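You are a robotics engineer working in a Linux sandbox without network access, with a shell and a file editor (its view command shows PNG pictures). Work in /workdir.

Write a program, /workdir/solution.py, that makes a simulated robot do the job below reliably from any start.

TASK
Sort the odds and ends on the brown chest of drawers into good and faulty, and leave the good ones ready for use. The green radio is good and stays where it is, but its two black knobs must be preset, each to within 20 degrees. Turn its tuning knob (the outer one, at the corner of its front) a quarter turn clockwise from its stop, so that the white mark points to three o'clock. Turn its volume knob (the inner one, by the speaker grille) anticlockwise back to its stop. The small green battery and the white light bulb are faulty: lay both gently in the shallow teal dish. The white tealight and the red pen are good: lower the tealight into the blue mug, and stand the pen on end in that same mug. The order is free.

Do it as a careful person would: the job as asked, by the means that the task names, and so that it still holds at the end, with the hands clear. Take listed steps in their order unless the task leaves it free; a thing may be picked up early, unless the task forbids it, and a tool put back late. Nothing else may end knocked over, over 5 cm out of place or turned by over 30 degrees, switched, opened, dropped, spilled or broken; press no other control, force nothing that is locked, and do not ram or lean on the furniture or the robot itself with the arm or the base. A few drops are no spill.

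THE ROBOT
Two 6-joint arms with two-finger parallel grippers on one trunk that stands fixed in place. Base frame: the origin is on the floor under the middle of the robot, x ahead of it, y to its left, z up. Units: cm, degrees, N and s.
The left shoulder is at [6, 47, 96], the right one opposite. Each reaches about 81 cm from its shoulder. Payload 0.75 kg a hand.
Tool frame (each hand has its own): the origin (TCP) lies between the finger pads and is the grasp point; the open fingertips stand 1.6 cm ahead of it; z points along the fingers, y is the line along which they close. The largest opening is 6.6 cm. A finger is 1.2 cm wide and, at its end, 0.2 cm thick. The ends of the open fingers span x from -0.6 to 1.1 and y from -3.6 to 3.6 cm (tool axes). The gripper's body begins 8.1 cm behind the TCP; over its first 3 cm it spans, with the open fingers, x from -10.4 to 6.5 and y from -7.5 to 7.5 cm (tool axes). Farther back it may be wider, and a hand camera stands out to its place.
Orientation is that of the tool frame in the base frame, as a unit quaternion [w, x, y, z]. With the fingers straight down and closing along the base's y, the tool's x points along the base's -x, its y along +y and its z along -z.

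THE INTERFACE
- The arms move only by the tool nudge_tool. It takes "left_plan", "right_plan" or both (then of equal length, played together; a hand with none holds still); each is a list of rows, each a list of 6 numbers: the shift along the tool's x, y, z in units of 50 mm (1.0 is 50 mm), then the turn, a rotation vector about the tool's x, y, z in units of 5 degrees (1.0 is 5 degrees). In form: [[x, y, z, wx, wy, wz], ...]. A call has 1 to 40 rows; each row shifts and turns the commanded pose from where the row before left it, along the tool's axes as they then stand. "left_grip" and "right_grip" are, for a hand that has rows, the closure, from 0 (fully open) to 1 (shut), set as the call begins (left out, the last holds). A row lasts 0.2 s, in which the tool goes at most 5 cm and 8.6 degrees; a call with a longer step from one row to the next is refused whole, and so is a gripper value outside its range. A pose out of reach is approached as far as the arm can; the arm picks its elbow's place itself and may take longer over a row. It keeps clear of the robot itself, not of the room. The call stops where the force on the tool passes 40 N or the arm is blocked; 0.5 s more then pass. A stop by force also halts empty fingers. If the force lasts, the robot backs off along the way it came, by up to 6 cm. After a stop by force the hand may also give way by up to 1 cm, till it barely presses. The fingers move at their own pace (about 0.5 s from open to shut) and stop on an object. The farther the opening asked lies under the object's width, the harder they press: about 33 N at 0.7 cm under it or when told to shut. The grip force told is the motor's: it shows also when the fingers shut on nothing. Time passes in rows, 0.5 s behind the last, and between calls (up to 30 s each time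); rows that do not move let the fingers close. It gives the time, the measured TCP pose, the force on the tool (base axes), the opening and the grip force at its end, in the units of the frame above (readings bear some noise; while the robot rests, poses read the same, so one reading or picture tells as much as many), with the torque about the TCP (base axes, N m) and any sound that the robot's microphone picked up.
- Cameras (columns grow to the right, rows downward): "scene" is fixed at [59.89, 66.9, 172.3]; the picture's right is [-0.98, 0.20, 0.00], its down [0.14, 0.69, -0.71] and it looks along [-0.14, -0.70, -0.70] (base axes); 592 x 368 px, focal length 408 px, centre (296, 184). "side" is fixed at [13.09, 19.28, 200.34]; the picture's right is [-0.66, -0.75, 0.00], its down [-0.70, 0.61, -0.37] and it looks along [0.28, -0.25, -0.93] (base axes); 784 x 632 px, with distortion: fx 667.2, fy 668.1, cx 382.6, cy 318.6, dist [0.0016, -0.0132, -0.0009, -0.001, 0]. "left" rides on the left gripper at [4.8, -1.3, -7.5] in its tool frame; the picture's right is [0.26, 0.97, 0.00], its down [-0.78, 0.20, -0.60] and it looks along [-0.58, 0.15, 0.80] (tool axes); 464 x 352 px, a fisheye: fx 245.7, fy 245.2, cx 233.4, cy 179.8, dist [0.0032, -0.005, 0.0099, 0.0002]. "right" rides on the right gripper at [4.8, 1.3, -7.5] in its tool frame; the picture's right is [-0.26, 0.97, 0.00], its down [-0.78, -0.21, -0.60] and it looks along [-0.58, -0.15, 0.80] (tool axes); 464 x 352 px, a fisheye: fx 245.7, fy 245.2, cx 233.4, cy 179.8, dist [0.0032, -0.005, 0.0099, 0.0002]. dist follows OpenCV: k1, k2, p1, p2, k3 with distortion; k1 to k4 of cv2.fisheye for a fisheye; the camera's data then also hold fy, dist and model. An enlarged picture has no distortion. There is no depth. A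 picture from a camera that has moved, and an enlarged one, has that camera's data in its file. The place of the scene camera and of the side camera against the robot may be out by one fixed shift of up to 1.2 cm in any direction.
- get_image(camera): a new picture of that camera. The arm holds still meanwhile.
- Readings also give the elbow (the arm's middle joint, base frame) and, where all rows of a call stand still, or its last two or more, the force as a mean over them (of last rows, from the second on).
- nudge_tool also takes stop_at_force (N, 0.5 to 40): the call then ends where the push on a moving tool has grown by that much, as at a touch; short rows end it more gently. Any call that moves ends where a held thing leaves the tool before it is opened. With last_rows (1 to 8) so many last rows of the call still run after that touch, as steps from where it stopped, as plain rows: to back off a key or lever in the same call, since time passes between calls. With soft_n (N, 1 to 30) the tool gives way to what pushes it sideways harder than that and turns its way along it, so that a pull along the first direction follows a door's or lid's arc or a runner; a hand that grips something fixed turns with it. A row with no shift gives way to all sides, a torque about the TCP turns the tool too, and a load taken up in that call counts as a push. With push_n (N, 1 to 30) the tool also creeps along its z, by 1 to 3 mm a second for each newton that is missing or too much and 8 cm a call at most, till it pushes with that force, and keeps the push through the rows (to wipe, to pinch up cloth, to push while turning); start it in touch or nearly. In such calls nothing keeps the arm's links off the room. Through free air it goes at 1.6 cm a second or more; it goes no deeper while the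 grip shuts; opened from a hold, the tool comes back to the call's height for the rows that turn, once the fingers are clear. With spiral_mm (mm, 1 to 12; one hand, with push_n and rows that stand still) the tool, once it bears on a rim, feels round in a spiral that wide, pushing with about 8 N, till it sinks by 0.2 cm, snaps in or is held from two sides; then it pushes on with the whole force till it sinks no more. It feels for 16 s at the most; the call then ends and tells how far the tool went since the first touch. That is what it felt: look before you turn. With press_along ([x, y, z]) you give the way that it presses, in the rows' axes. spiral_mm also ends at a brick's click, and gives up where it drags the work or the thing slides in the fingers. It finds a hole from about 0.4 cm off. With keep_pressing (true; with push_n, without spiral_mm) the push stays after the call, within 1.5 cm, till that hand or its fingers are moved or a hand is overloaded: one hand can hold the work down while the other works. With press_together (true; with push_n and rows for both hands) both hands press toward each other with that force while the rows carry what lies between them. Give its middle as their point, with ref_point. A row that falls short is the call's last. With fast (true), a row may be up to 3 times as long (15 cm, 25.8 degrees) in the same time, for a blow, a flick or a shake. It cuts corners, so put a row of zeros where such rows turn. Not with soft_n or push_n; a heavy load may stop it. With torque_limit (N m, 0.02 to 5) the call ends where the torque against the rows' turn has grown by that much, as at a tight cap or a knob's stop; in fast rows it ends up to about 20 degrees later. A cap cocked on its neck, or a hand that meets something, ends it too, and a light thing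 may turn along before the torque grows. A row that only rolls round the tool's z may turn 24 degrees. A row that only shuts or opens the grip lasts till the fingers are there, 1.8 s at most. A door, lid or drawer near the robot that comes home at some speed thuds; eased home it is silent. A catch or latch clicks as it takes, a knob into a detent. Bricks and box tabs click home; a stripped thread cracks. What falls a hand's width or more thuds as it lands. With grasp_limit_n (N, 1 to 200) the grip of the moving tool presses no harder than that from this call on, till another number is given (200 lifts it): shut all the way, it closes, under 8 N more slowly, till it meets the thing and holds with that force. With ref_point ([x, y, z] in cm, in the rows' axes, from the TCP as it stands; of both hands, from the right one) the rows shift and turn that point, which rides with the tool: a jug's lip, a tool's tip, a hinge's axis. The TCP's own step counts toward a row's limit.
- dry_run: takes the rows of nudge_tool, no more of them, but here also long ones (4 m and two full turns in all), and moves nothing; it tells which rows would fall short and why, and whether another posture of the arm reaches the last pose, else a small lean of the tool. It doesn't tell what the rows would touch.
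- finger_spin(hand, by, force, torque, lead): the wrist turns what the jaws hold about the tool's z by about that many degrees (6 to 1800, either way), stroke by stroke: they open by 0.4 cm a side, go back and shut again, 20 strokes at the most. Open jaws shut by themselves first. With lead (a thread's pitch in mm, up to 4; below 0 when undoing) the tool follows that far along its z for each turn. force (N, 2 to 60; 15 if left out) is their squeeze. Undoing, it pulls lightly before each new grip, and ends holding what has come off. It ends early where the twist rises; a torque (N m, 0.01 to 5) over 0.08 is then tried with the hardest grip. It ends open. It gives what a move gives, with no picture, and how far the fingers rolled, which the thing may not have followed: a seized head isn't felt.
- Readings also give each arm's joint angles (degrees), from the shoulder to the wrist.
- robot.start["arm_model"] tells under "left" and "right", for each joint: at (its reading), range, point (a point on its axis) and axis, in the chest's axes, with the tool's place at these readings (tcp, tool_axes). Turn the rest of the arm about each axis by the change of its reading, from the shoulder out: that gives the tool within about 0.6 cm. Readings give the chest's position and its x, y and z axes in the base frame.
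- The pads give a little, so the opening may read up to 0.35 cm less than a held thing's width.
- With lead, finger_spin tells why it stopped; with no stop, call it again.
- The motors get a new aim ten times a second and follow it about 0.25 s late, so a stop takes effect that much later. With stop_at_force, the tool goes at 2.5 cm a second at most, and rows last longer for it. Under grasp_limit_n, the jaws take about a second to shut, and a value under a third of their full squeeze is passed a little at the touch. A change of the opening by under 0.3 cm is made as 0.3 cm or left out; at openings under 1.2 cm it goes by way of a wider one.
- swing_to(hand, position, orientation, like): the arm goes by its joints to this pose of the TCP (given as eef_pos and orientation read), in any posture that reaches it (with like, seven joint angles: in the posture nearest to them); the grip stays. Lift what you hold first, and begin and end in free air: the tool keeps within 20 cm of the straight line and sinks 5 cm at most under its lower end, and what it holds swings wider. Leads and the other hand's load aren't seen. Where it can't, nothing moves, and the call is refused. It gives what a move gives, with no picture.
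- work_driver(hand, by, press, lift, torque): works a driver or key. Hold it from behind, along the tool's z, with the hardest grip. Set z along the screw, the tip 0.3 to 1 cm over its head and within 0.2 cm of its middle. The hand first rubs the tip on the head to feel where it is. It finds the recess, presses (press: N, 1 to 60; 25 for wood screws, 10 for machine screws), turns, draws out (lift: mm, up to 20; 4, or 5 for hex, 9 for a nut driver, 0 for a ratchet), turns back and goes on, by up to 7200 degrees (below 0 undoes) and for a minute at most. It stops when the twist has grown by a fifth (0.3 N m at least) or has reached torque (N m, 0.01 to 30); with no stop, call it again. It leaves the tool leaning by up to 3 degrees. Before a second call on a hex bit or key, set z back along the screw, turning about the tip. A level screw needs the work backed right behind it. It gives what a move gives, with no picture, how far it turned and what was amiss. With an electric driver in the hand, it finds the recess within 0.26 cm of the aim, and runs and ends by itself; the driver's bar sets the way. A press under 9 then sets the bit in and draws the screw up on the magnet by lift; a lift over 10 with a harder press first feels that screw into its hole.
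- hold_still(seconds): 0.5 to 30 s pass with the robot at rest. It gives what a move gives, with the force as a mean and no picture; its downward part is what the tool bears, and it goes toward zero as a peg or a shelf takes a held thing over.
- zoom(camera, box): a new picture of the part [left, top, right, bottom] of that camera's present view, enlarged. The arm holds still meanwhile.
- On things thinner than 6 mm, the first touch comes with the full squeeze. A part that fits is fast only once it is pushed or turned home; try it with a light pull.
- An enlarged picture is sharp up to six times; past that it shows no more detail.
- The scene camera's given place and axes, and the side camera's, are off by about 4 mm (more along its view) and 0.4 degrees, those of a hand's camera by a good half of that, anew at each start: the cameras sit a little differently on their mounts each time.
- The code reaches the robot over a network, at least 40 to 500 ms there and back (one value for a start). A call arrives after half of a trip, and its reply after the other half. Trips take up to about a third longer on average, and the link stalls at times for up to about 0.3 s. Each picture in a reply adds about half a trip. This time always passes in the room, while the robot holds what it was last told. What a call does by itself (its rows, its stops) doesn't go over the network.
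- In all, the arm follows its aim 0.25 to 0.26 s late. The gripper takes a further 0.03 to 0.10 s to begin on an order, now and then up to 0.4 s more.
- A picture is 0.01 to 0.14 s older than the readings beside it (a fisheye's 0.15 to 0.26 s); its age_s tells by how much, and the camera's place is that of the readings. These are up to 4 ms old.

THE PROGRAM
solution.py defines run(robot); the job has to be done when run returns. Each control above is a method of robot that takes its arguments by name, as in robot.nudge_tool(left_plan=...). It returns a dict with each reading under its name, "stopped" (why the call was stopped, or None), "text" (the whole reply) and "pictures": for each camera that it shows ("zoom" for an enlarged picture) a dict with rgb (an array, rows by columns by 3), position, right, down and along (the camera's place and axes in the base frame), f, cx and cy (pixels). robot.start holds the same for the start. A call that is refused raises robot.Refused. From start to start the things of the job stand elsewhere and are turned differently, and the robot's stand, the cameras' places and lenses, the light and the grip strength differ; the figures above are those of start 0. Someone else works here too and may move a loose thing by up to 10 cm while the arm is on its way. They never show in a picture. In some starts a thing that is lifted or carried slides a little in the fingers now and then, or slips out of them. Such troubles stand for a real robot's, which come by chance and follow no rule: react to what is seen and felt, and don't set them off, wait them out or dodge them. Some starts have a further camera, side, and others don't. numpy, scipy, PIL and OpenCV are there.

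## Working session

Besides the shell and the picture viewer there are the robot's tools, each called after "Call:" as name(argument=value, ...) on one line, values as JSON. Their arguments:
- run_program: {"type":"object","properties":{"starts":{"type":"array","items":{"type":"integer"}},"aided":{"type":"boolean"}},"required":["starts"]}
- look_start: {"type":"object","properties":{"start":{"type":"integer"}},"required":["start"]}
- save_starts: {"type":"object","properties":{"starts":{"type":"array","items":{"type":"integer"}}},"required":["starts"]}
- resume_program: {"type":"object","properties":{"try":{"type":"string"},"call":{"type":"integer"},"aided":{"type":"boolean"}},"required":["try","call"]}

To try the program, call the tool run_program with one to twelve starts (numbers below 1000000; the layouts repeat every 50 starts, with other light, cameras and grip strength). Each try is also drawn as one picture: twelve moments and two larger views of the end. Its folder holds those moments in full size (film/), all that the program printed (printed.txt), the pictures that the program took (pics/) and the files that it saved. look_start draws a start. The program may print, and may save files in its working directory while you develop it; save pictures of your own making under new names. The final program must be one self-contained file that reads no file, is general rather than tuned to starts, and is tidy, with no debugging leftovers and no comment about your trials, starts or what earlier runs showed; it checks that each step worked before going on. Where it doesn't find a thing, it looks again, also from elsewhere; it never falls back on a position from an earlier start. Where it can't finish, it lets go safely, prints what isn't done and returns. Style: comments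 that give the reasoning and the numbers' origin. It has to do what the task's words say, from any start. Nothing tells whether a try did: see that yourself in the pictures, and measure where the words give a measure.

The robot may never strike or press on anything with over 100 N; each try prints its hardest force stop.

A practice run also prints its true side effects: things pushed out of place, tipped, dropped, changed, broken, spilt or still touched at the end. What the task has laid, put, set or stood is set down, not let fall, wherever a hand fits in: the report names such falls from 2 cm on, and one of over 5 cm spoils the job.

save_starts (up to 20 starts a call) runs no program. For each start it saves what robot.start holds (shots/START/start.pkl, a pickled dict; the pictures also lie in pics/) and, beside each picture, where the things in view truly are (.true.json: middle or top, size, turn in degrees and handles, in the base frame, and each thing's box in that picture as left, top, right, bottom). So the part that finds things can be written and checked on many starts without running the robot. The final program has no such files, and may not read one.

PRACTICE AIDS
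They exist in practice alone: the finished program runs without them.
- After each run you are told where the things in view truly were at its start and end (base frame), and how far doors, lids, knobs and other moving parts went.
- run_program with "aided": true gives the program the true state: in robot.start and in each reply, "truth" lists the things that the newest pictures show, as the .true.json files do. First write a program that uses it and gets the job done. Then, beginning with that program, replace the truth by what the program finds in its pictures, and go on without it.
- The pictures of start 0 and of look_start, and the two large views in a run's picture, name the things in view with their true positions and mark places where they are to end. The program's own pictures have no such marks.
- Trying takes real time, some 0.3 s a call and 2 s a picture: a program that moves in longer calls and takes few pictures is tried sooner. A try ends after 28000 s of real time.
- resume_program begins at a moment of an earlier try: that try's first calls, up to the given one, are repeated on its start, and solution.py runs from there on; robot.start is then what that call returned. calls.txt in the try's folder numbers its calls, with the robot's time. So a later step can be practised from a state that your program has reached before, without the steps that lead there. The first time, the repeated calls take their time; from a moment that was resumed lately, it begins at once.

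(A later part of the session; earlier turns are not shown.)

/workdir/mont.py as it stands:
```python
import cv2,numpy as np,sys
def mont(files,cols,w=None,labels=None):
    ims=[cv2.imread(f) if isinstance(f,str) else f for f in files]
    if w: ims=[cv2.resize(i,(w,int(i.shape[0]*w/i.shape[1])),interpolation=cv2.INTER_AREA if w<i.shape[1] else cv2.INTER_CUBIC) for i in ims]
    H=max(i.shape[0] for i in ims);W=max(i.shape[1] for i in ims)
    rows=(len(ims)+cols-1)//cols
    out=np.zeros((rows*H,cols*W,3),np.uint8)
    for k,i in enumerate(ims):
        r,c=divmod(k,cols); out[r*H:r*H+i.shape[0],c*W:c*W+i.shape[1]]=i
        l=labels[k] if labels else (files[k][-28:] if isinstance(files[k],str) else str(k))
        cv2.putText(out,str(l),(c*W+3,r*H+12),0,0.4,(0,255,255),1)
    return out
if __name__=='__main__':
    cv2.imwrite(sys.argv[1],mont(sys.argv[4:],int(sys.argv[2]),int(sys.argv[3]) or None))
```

View /workdir/v/a.png

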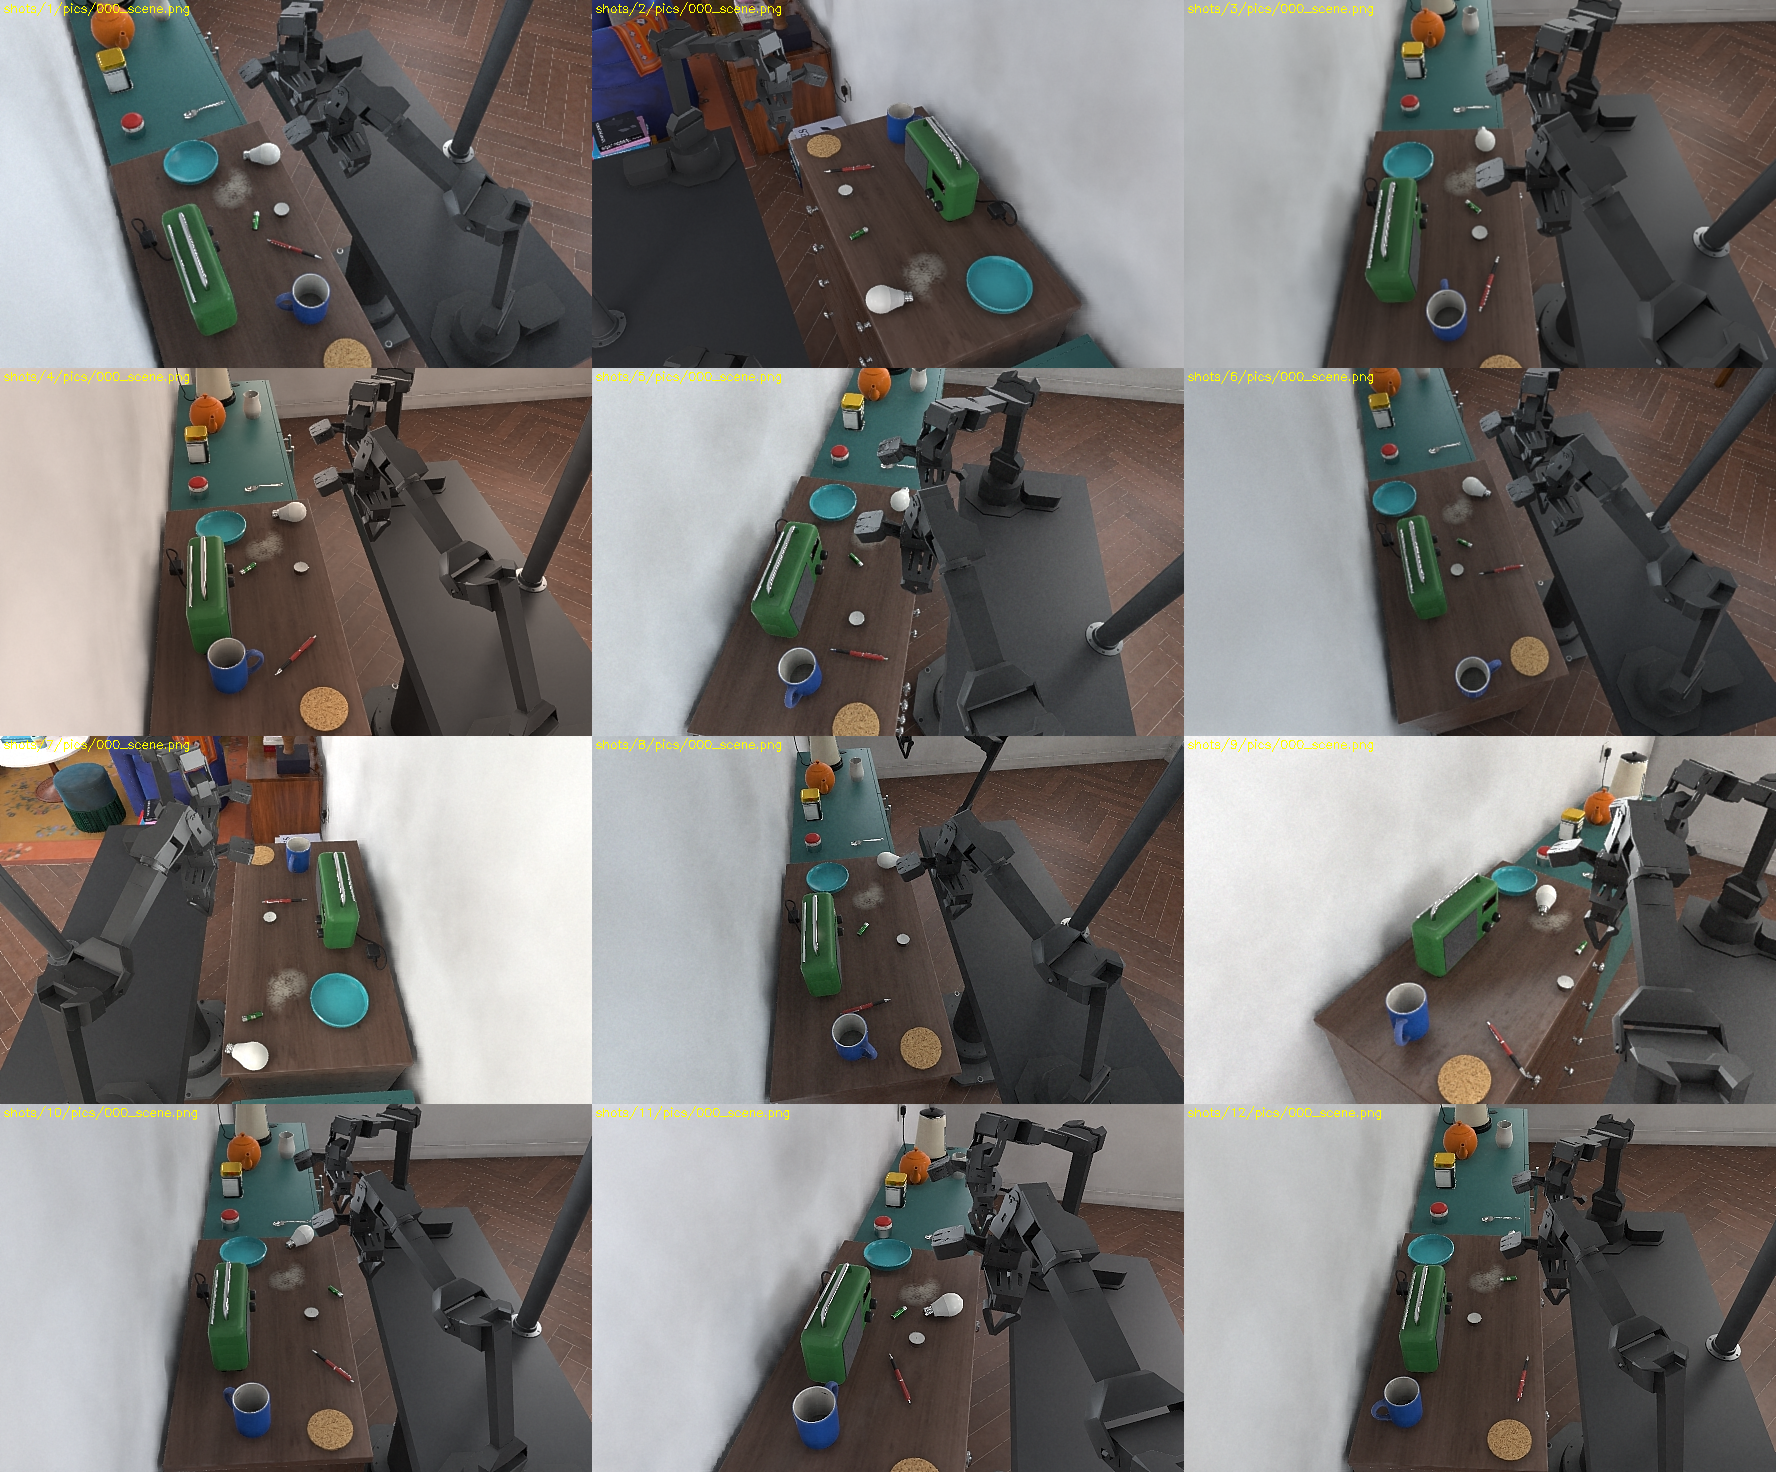

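View /workdir/v/b.png

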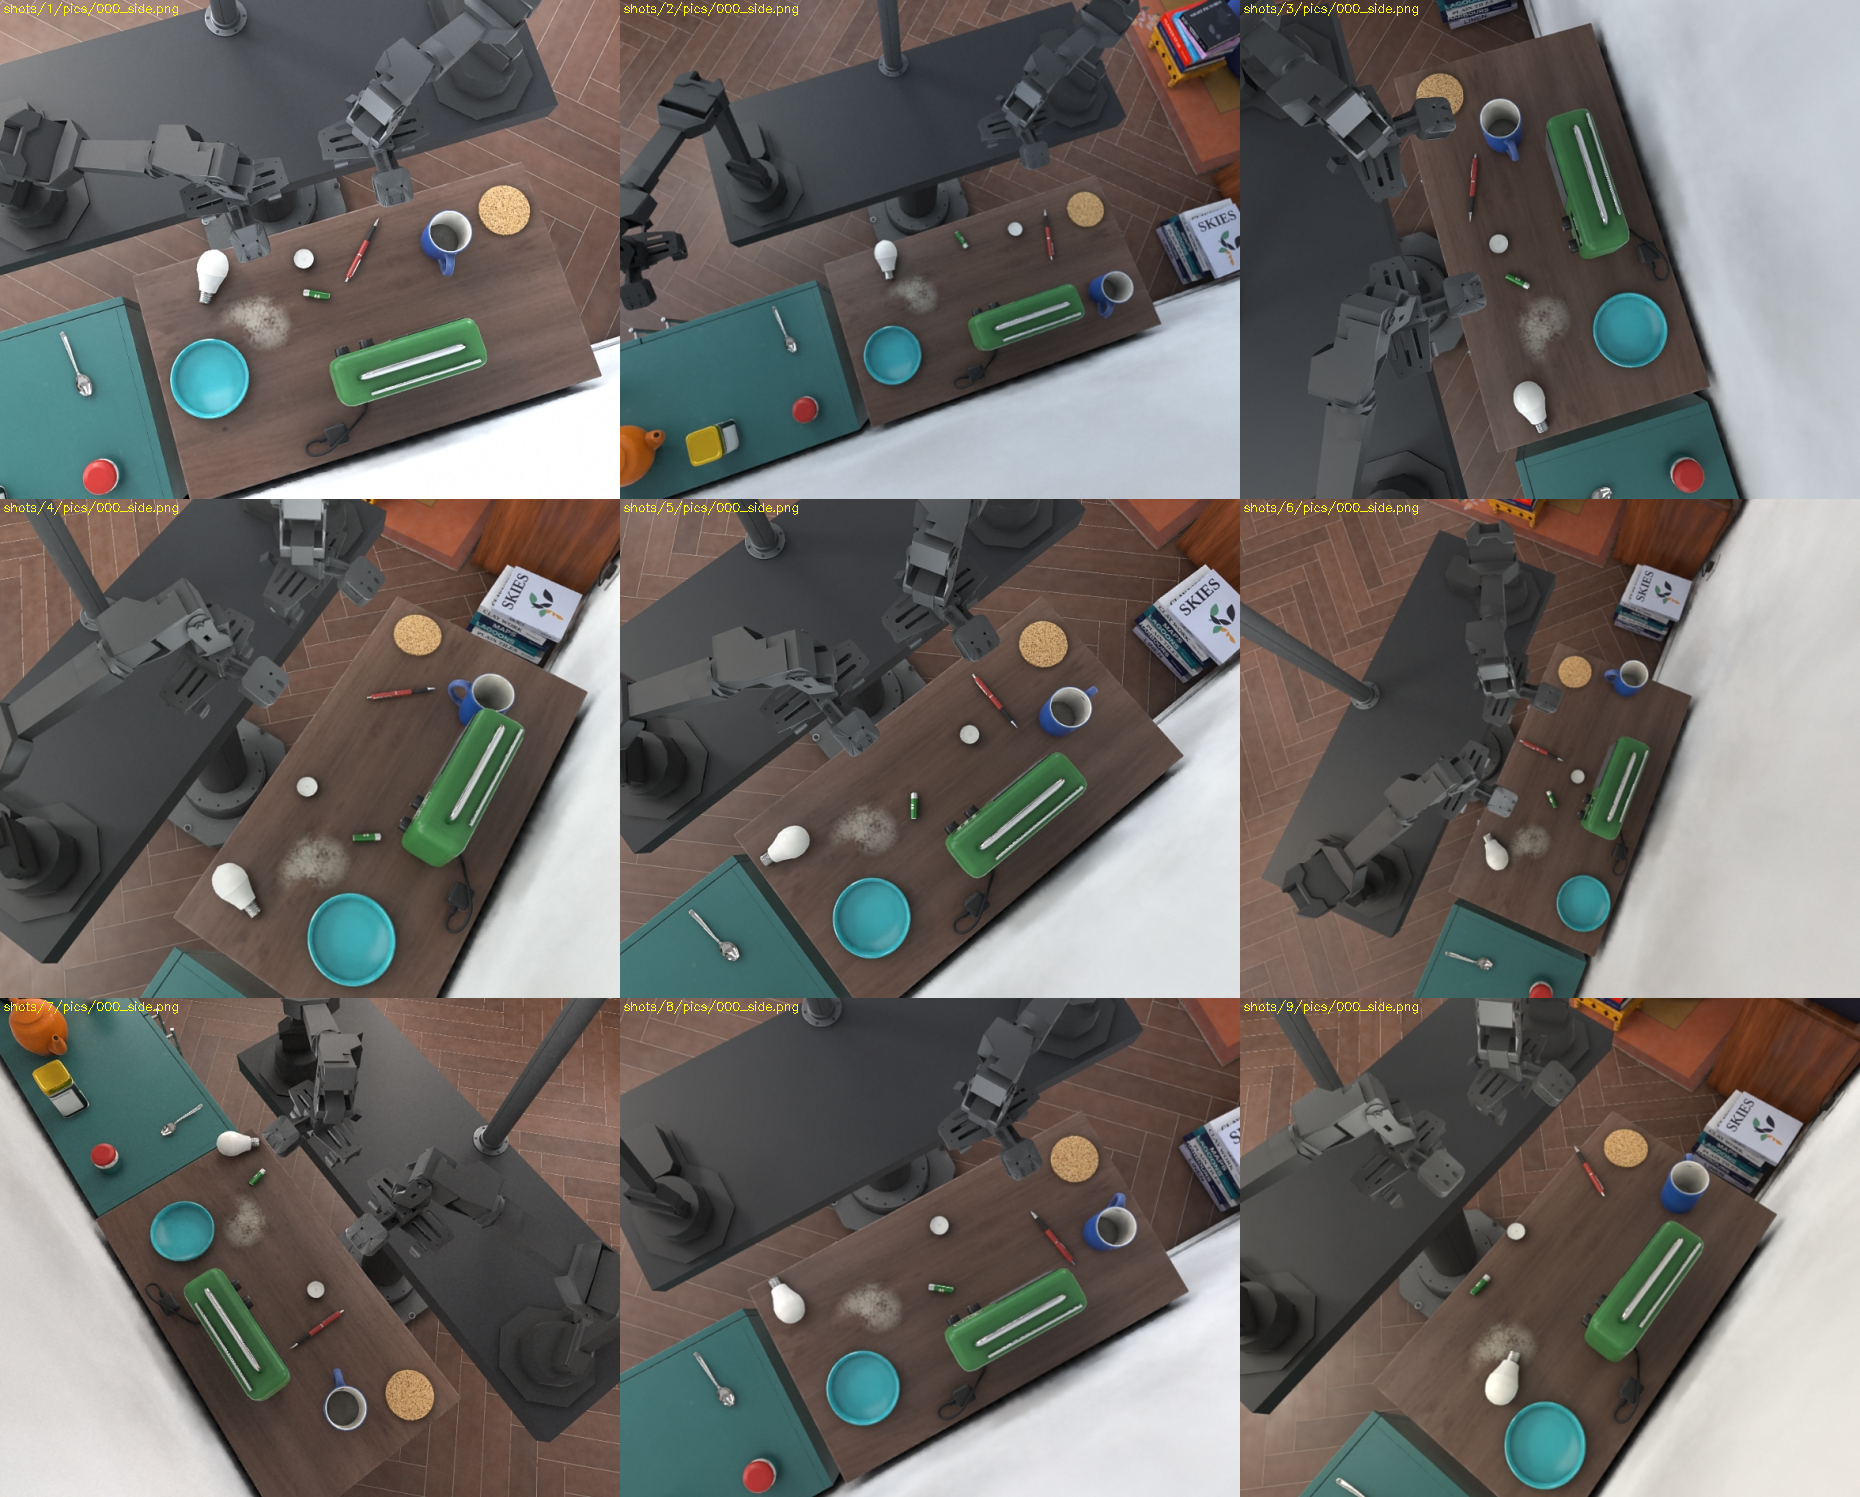

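View /workdir/v/c.png

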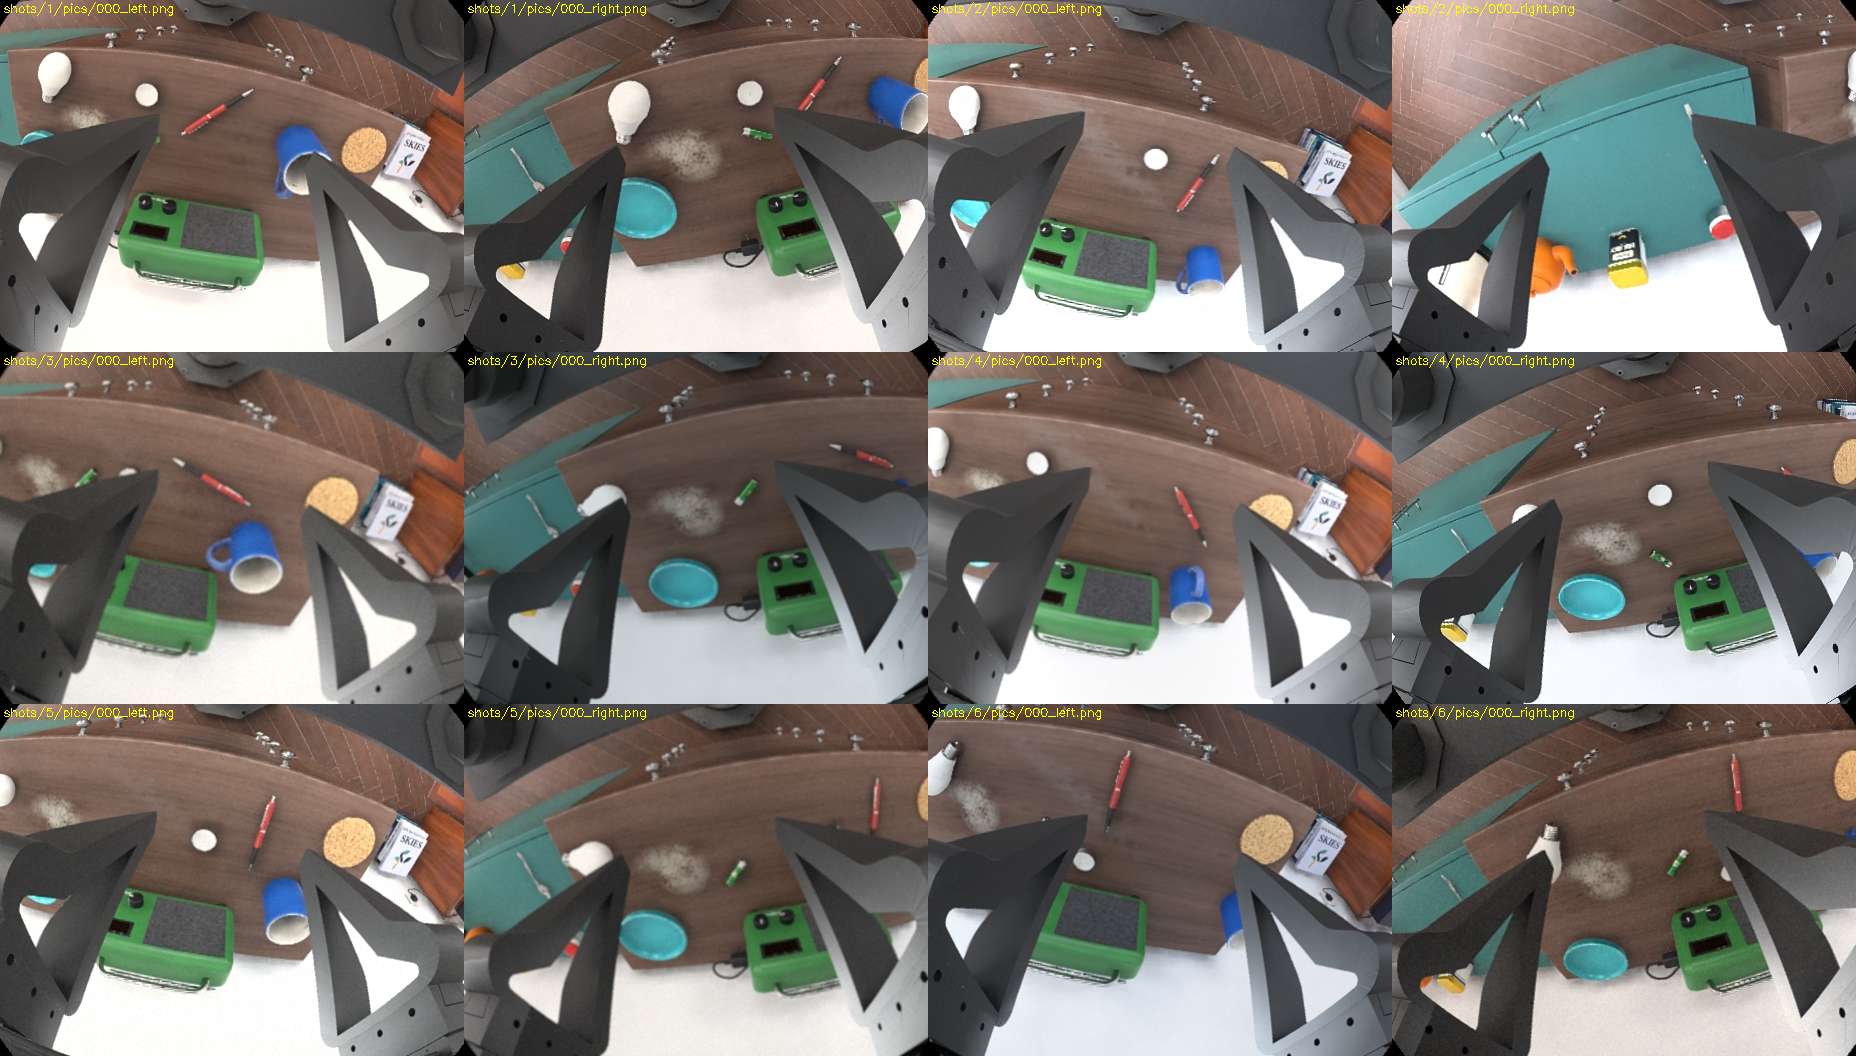

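```bash
cd /workdir; cat > solution.py <<'E'
import numpy as np, pickle, time
from scipy.spatial.transform import Rotation as Rot
LOG=[]
def pose(r,h):
    q=r[h+'_orientation']; return np.array(r[h+'_eef_pos']),Rot.from_quat([q[1],q[2],q[3],q[0]]).as_matrix()
def rows(p0,R0,p1,R1,step=3,ang=7):
    rv=Rot.from_matrix(R0.T@R1).as_rotvec()
    n=int(max(1,np.ceil(np.linalg.norm(p1-p0)/step),np.ceil(np.degrees(np.linalg.norm(rv))/ang)))
    out=[];R=R0
    for k in range(n):
        out.append(list(R.T@(p1-p0)/n/5)+list(np.degrees(rv)/n/5)); R=R@Rot.from_rotvec(rv/n).as_matrix()
    return [[float(x) for x in o] for o in out]
def proj(pic,P):
    d=np.array(P)-pic['position']; z=d@pic['along']
    return pic['cx']+pic['f']*(d@pic['right'])/z, pic['cy']+pic['f']*(d@pic['down'])/z
DOWN=np.array([[-1,0,0],[0,1,0],[0,0,-1.]])
def run(robot):
    def call(name,tag='',**k):
        t=time.time(); r=getattr(robot,name)(**k); LOG.append((name,tag,k,r))
        print('##',len(LOG)-1,name,tag,round(time.time()-t,2),list(r.get('pictures',{})), r.get('stopped'))
        return r
    st=robot.start; LOG.append(('start','',{},st))
    def zoom(cam,P,half,tag):
        u,v=proj(st['pictures'][cam],P)
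        try: return call('zoom',tag,camera=cam,box=[int(u-half),int(v-half),int(u+half),int(v+half)])
        except robot.Refused as e: print('refused',e)
    try:
        cmd={h:pose(st,h) for h in('left','right')}
        def go(h,p,R,tag='',**k):
            r=call('nudge_tool',tag,**{h+'_plan':rows(*cmd[h],np.array(p,float),R)},**k); cmd[h]=(np.array(p,float),R)
            pm,Rm=pose(r,h); print('   err',np.round(pm-p,2),np.round(Rot.from_matrix(Rm@R.T).as_rotvec(degrees=True),2),r[h+'_ft_force'],r[h+'_width'],r[h+'_joint angles'],r['time_s'])
            return r
        r=go('left',cmd['left'][0],cmd['left'][1]); print(r['text']); print([k for k in r])
        r=go('left',cmd['left'][0],cmd['left'][1])
        r=go('left',[40,25,112],DOWN)
        r=go('left',[40,25,112],DOWN)
        r=go('left',[40,25,112],DOWN)
        r=call('hold_still',seconds=2); print(r['text'])
        r=call('get_image',camera='left'); print(r['text'])
        zoom('side',[34.6,-1.3,87],40,'tealight')
        zoom('side',[58.7,22,92],50,'mug')
        zoom('side',[58,-10,92],50,'knob')
        zoom('side',[37.7,-42,89],50,'bulb')
        zoom('scene',[37.7,-42,89],30,'bulb')
        zoom('scene',[41.9,11.9,86.5],30,'pen')
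        # hand level, seen from above
        H=np.array([[0,0,-1],[0,1,0],[1,0,0.]]).T
        H=np.column_stack([[0,0,-1],[0,1,0],[1,0,0.]])
        r=go('left',[50,20,116],H,'level')
        zoom('side',[44,20,116],100,'hand open')
        zoom('scene',[44,20,116],80,'hand open')
        r=go('left',[50,20,116],H,'level',left_grip=1.0)
        zoom('side',[44,20,116],100,'hand shut')
        H2=Rot.from_euler('x',90,degrees=True).as_matrix()@H
        r=go('left',[50,20,116],H2,'rolled')
        zoom('side',[44,20,116],100,'hand rolled')
        zoom('scene',[44,20,116],80,'hand rolled')
        r=go('left',[36,30,114],DOWN,'back',left_grip=0.0)
        # right hand: views of the knobs
        r=go('right',[36,-30,112],DOWN,'r1')
        P=Rot.from_euler('y',-50,degrees=True).as_matrix()@DOWN
        r=go('right',[46,-10.5,104],P,'r2')
        r=go('right',[52,-10.5,97],P,'r3')
        r=call('zoom','knobs',camera='right',box=[130,40,330,240]); print(r['text'])
        d=call('dry_run',right_plan=[[0,0,6,0,0,0]]); print(d)
    finally:
        pickle.dump(LOG,open('log.pkl','wb'))
E
```

```text
(no output)
```

Call:
run_program(starts=[0], aided=true)

```text
start 0: the program ran to its end; ended at 41 s after 27 calls; force stops 0; side effects: none; picture: runs/002_start0/film.png
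truly, at the start (base frame, cm): radio tuning knob middle [58.1, -12.9, 91.6], turned to 0.0 degrees (shut 0.0, open 270.0); radio volume knob middle [58.1, -8.2, 91.6], turned to 90.0 degrees (shut 0.0, open 270.0); aa battery middle [48.0, -8.8, 86.7], turned 43.0 degrees; teal dish middle [59.8, -36.8, 87.6], turned -151.0 degrees; light bulb middle [37.7, -42.0, 88.9], turned -11.0 degrees; tealight middle [34.6, -1.3, 86.8], turned -85.0 degrees; mug middle [59.2, 20.4, 90.7], turned -72.0 degrees; pen middle [41.9, 11.9, 86.5], turned 121.0 degrees; mug top [58.7, 22.1, 86.7], turned -72.0 degrees; coaster middle [41.0, 26.0, 86.3], turned 0.0 degrees; teaspoon middle [45.0, -63.0, 80.7], turned 10.0 degrees
truly, at the end (base frame, cm): radio tuning knob middle [58.1, -12.9, 91.6], turned to 0.0 degrees (shut 0.0, open 270.0); radio volume knob middle [58.1, -8.2, 91.6], turned to 90.0 degrees (shut 0.0, open 270.0); aa battery middle [48.0, -8.8, 86.7], turned 43.0 degrees; teal dish middle [59.8, -36.8, 87.6], turned -151.0 degrees; light bulb middle [37.7, -42.0, 88.9], turned -11.0 degrees; tealight middle [34.6, -1.3, 86.8], turned -85.0 degrees; mug middle [59.2, 20.4, 90.7], turned -72.0 degrees; pen middle [41.9, 11.9, 86.5], turned 121.0 degrees; mug top [58.7, 22.1, 86.7], turned -72.0 degrees; radio middle [63.2, -3.0, 95.6], turned -90.0 degrees; radio cord middle [71.9, -18.0, 90.1]; radio plug middle [72.0, -18.0, 88.1], turned 0.0 degrees; top chest drawer middle [47.9, -7.0, 73.2], slid to 0.0 (shut 0.0, open 33.3); coaster middle [41.0, 26.0, 86.3], turned 0.0 degrees; second chest drawer middle [47.9, -7.0, 55.4], slid to 0.0 (shut 0.0, open 33.3)
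truly, parts that move: radio tuning knob turns from 0 (shut) to 270 (open) degrees: 0 at the start, 0 to 0 on the way, 0 at the end; radio volume knob turns from 0 (shut) to 270 (open) degrees: 90 at the start, 90 to 90 on the way, 90 at the end; top chest drawer slides from 0 (shut) to 333 (open) mm: 0 at the start, 0 to 0 on the way, 0 at the end; second chest drawer slides from 0 (shut) to 333 (open) mm: 0 at the start, 0 to 0 on the way, 0 at the end
)', 'right hand would fall short': 'row 1 (row 1: joint 2 at its end (1 is at the shoulder); short by 8.1 cm and 0.0 degrees; no clear posture reaches the last pose from here)', 'truth': [{'name': 'radio tuning knob', 'centre': [58.1, -12.9, 91.6], 'handles': [[57.9, -12.9, 91.6]], 'moves': 'turns', 'axis': [1.0, 0.0, 0.0], 'pivot': [58.9, -12.9, 91.6], 'now': 0.0, 'shut_open': [0.0, 270.0]}, {'name': 'radio volume knob', 'centre': [58.1, -8.2, 91.6], 'handles': [[57.9, -8.2, 91.6]], 'moves': 'turns', 'axis': [1.0, 0.0, 0.0], 'pivot': [58.9, -8.2, 91.6], 'now': 90.0, 'shut_open': [0.0, 270.0]}, {'name': 'aa battery', 'centre': [48.0, -8.8, 86.7], 'size': [5.0, 1.4, 1.5], 'yaw': 43.0, 'tilt': 0, 'foot_top_z': [86.0, 87.4]}, {'name': 'teal dish', 'centre': [59.8, -36.8, 87.6], 'size': [14.4, 14.0, 3.1], 'yaw': -151.0, 'tilt': 0, 'foot_top_z': [86.0, 89.1]}, {'name': 'light bulb', 'centre': [37.7, -42.0, 88.9], 'size': [10.5, 5.8, 5.8], 'yaw': -11.0, 'tilt': 0, 'foot_top_z': [86.0, 91.8]}, {'name': 'tealight', 'centre': [34.6, -1.3, 86.8], 'size': [3.8, 3.8, 1.7], 'yaw': -85.0, 'tilt': 0, 'foot_top_z': [86.0, 87.7]}, {'name': 'mug', 'centre': [59.2, 20.4, 90.7], 'size': [11.6, 7.8, 9.5], 'yaw': -72.0, 'tilt': 0, 'foot_top_z': [86.0, 95.5], 'handles': [[60.9, 15.3, 91.5]]}, {'name': 'pen', 'centre': [41.9, 11.9, 86.5], 'size':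 [14.2, 1.2, 1.0], 'yaw': 121.0, 'tilt': 0, 'foot_top_z': [86.0, 87.0]}, {'name': 'mug', 'top': [58.7, 22.1, 86.7], 'size': [5.1, 5.1], 'yaw': -72.0}, {'name': 'radio', 'centre': [63.2, -3.0, 95.6], 'size': [26.0, 8.6, 19.2], 'yaw': -90.0, 'tilt': 0, 'foot_top_z': [86.0, 105.2], 'handles': [[63.2, -3.0, 104.4]]}, {'name': 'radio cord', 'centre': [71.9, -18.0, 90.1], 'corners': [[68.8, -11.2, 88.1], [67.7, -11.0, 88.9], [72.6, -24.0, 89.6], [73.9, -23.4, 91.0]], 'top_z': 92.4}, {'name': 'radio plug', 'centre': [72.0, -18.0, 88.1], 'size': [3.6, 4.0, 4.3], 'yaw': 0.0, 'tilt': 0, 'foot_top_z': [86.0, 90.3]}, {'name': 'top chest drawer', 'centre': [47.9, -7.0, 73.2], 'handles': [[31.3, 13.1, 75.1], [31.3, -27.1, 75.1]], 'moves': 'slides', 'axis': [-1.0, 0.0, 0.0], 'now': 0.0, 'shut_open': [0.0, 33.3]}, {'name': 'coaster', 'centre': [41.0, 26.0, 86.3], 'size': [10.0, 10.0, 0.6], 'yaw': 0.0, 'tilt': 0, 'foot_top_z': [86.0, 86.6]}, {'name': 'second chest drawer', 'centre': [47.9, -7.0, 55.4], 'handles': [[31.3, 13.1, 57.4], [31.3, -27.1, 57.4]], 'moves': 'slides', 'axis': [-1.0, 0.0, 0.0], 'now': 0.0, 'shut_open': [0.0, 33.3]}], 'pictures': {}}
```

```bash
cd /workdir; ls runs/002_start0 runs/002_start0/pics; cut -c1-260 runs/002_start0/printed.txt | head -120; cat runs/002_start0/calls.txt | cut -c1-150 | head -8
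```

```text
runs/002_start0:
calls.txt
film
film.png
log.pkl
pics
printed.txt
solution.py

runs/002_start0/pics:
000_left.json
000_left.png
000_right.json
000_right.png
000_scene.json
000_scene.png
000_side.json
000_side.png
008_left.json
008_left.png
009_zoom.json
009_zoom.png
011_zoom.json
011_zoom.png
012_zoom.json
012_zoom.png
013_zoom.json
013_zoom.png
014_zoom.json
014_zoom.png
015_zoom.json
015_zoom.png
018_zoom.json
018_zoom.png
019_zoom.json
019_zoom.png
021_zoom.json
021_zoom.png
024_zoom.json
024_zoom.png
025_zoom.json
025_zoom.png
032_zoom.json
032_zoom.png
## 1 nudge_tool  1.31 [] None
   err [ 0.   -0.01  0.  ] [-0.11 -0.    0.  ] [2.5, -0.6, 2.5] 6.6 [0.0, -2.1, 0.0, 77.5, -0.1, 105.1, 0.0] 1.0
time_s: 1.0
left_eef_pos: [39.72, 47.04, 113.75]
left_orientation: [-0.005, -0.001, 1.0, 0.0]
left_ft_force: [2.5, -0.6, 2.5]
left_mean force: [1.17, -1.08, 1.49]
left_moment: [0.1, 0.13, 0.06]
left_width: 6.6
left_grasp_force: 0.0
left_joint angles: [0.0, -2.1, 0.0, 77.5, -0.1, 105.1, 0.0]
left_elbow: [10.89, 47.02, 126.2]
right_eef_pos: [23.42, -67.53, 113.42]
right_orientation: [-0.01, 0.0, 1.0, 0.011]
right_ft_force: [-2.0, 2.1, -4.4]
right_mean force: [-2.58, 2.82, -4.65]
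right_moment: [-0.12, -0.26, 0.05]
right_width: 6.6
right_grasp_force: 0.0
right_joint angles: [-49.7, -14.4, 0.0, 91.2, -0.1, 104.9, -49.7]
right_elbow: [4.91, -45.71, 126.49]
left joints allow a turn about the tool's z of: [170.0, -170.0]
chest position: [0.01, 0.0, 96.01]
chest axes: [[1.0, 0.0, 0.0], [0.0, 1.0, 0.0], [0.0, 0.0, 1.0]]
['stopped', 'text', 'time_s', 'left_eef_pos', 'left_orientation', 'left_ft_force', 'left_mean force', 'left_moment', 'left_width', 'left_grasp_force', 'left_joint angles', 'left_elbow', 'right_eef_pos', 'right_orientation', 'right_ft_force', 'right_mean force'
## 2 nudge_tool  1.49 [] None
   err [0. 0. 0.] [-0.11 -0.    0.  ] [1.7, -1.1, 1.7] 6.6 [0.0, -2.1, 0.0, 77.5, 0.0, 105.1, 0.0] 2.1
## 3 nudge_tool  3.63 [] None
   err [-0.25  0.12 -0.02] [ 0.23 -0.11  0.  ] [-16.8, 10.9, -14.0] 6.6 [33.1, 10.3, 0.0, 65.3, -0.2, 104.5, 33.0] 4.7
## 4 nudge_tool  1.12 [] None
   err [-0.21  0.03  0.03] [ 0.23 -0.23  0.  ] [-15.2, 10.0, -13.3] 6.6 [33.2, 10.4, 0.0, 65.0, -0.3, 104.6, 33.0] 5.8
## 5 nudge_tool  1.28 [] None
   err [-0.2   0.01  0.05] [ 0.23 -0.23  0.  ] [-13.6, 10.0, -10.8] 6.6 [33.2, 10.4, 0.0, 65.0, -0.3, 104.6, 33.1] 7.0
## 6 hold_still  2.8 [] None
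time_s: 9.9
left_eef_pos: [39.81, 24.98, 112.1]
left_orientation: [0.003, 0.0, 1.0, 0.002]
left_ft_force: [-7.0, 5.8, -4.8]
left_mean force: [-11.17, 8.21, -8.84]
left_moment: [-0.11, 0.0, -0.08]
left_width: 6.6
left_grasp_force: 0.0
left_joint angles: [33.2, 10.4, 0.0, 64.8, -0.3, 104.6, 33.1]
left_elbow: [15.41, 40.81, 124.39]
right_eef_pos: [23.43, -67.55, 113.46]
right_orientation: [-0.01, 0.0, 1.0, 0.01]
right_ft_force: [-1.5, 2.2, -2.2]
right_mean force: [-1.63, 1.68, -2.08]
right_moment: [-0.05, -0.13, 0.03]
right_width: 6.6
right_grasp_force: 0.0
right_joint angles: [-49.6, -14.4, 0.0, 91.1, -0.1, 105.0, -49.7]
right_elbow: [4.91, -45.71, 126.49]
chest position: [0.01, 0.0, 96.01]
chest axes: [[1.0, 0.0, 0.0], [0.0, 1.0, 0.0], [0.0, 0.0, 1.0]]
## 7 get_image  1.63 ['left'] None
taken
## 8 zoom tealight 1.82 ['zoom'] None
## 9 zoom mug 2.25 ['zoom'] None
## 10 zoom knob 1.85 ['zoom'] None
## 11 zoom bulb 1.83 ['zoom'] None
## 12 zoom bulb 1.08 ['zoom'] None
## 13 zoom pen 1.02 ['zoom'] None
## 14 nudge_tool level 5.74 [] None
   err [-0.38 -0.21  0.5 ] [-0.32  0.   -0.32] [2.2, -2.8, 5.9] 6.6 [48.9, 2.8, 0.0, 105.0, -105.0, 51.0, 113.4] 18.2
## 15 zoom hand open 1.81 ['zoom'] None
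## 16 zoom hand open 1.05 ['zoom'] None
## 17 nudge_tool level 2.6 [] None
   err [-0.26 -0.09  0.43] [ 0.08 -0.32 -0.08] [0.2, -2.4, 6.2] 0.0 [48.7, 3.0, 0.0, 105.1, -105.6, 51.2, 113.6] 21.2
## 18 zoom hand shut 1.97 ['zoom'] None
## 19 nudge_tool rolled 3.17 [] None
   err [-0.24 -0.11  0.25] [-0.29 -0.52 -0.17] [2.6, -2.8, 4.8] 0.0 [48.7, 3.2, 0.0, 105.4, -106.4, 51.3, 24.9] 25.4
## 20 zoom hand rolled 2.05 ['zoom'] None
## 21 zoom hand rolled 1.3 ['zoom'] None
## 22 nudge_tool back 4.88 [] None
   err [ 0.44 -0.37 -0.58] [ 1.26  0.11 -0.34] [16.0, -9.3, 9.7] 6.59 [30.3, 0.5, 0.0, 75.1, -1.0, 105.1, 29.7] 31.4
## 23 nudge_tool r1 4.01 [] None
   err [-0.31 -0.09 -0.29] [-0.69  0.46  0.11] [-12.0, -8.0, -10.5] 6.6 [29.9, -1.9, 0.0, 81.4, -0.4, 101.4, 29.7] 35.2
## 24 nudge_tool r2 2.3 [] None
   err [-0.29 -0.43 -0.78] [-1.39  0.82 -0.27] [-9.7, -14.7, -3.3] 6.6 [56.0, 17.5, 0.0, 85.0, -49.2, 57.3, 75.8] 37.7
## 25 nudge_tool r3 2.09 [] None
   err [-0.39 -0.37 -0.8 ] [-1.54  0.56  0.04] [-12.2, -14.2, -0.4] 6.6 [50.1, 28.1, 0.0, 82.2, -53.1, 47.9, 78.9] 39.5
## 26 zoom knobs 1.33 ['zoom'] None
1.93 times; it has an f, cx and cy of its own
## 27 dry_run  0.63 [] None
{'stopped': None, 'text': 'right hand would fall short: row 1 (row 1: joint 2 at its end (1 is at the shoulder); short by 8.1 cm and 0.0 degrees; no clear posture reaches the last pose from here)', 'right hand would fall short': 'row 1 (row 1: joint 2 at its e
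1 1.0 s nudge_tool
2 2.1 s nudge_tool
3 4.7 s nudge_tool
4 5.8 s nudge_tool
5 7.0 s nudge_tool
6 9.9 s hold_still
7 10.4 s get_image
8 11.1 s zoom
```

```bash
cd /workdir; P=runs/002_start0/pics; python3 mont.py v/a.png 3 560 $P/{009,011,012,013,014,015}_zoom.png; python3 mont.py v/b.png 3 620 $P/{018,021,024,019,025,032}_zoom.png; cat $P/018_zoom.json;  cat $P/032_zoom.json; python3 -c "
import cv2,glob
for f in sorted(glob.glob('$P/*zoom.png')): print(f,cv2.imread(f).shape)"
```

```text
{"position": [13.09, 19.28, 200.34], "right": [-0.6566, -0.7542, 0.0], "down": [-0.6997, 0.6091, -0.3733], "along": [0.2815, -0.2451, -0.9277], "f": 2123.9, "cx": 902.9, "cy": 68.5, "age_s": 0.042}{"position": [42.93, -9.59, 97.49], "right": [0.1655, 0.9716, 0.1693], "down": [0.0511, -0.1798, 0.9824], "along": [0.9849, -0.1539, -0.0794], "f": 474.6, "cx": 240.8, "cy": 331.7, "age_s": 0.22}runs/002_start0/pics/009_zoom.png (636, 784, 3)
runs/002_start0/pics/011_zoom.png (636, 784, 3)
runs/002_start0/pics/012_zoom.png (636, 784, 3)
runs/002_start0/pics/013_zoom.png (636, 784, 3)
runs/002_start0/pics/014_zoom.png (368, 592, 3)
runs/002_start0/pics/015_zoom.png (368, 592, 3)
runs/002_start0/pics/018_zoom.png (636, 784, 3)
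runs/002_start0/pics/019_zoom.png (368, 592, 3)
runs/002_start0/pics/021_zoom.png (636, 784, 3)
runs/002_start0/pics/024_zoom.png (636, 784, 3)
runs/002_start0/pics/025_zoom.png (368, 592, 3)
runs/002_start0/pics/032_zoom.png (464, 464, 3)
```

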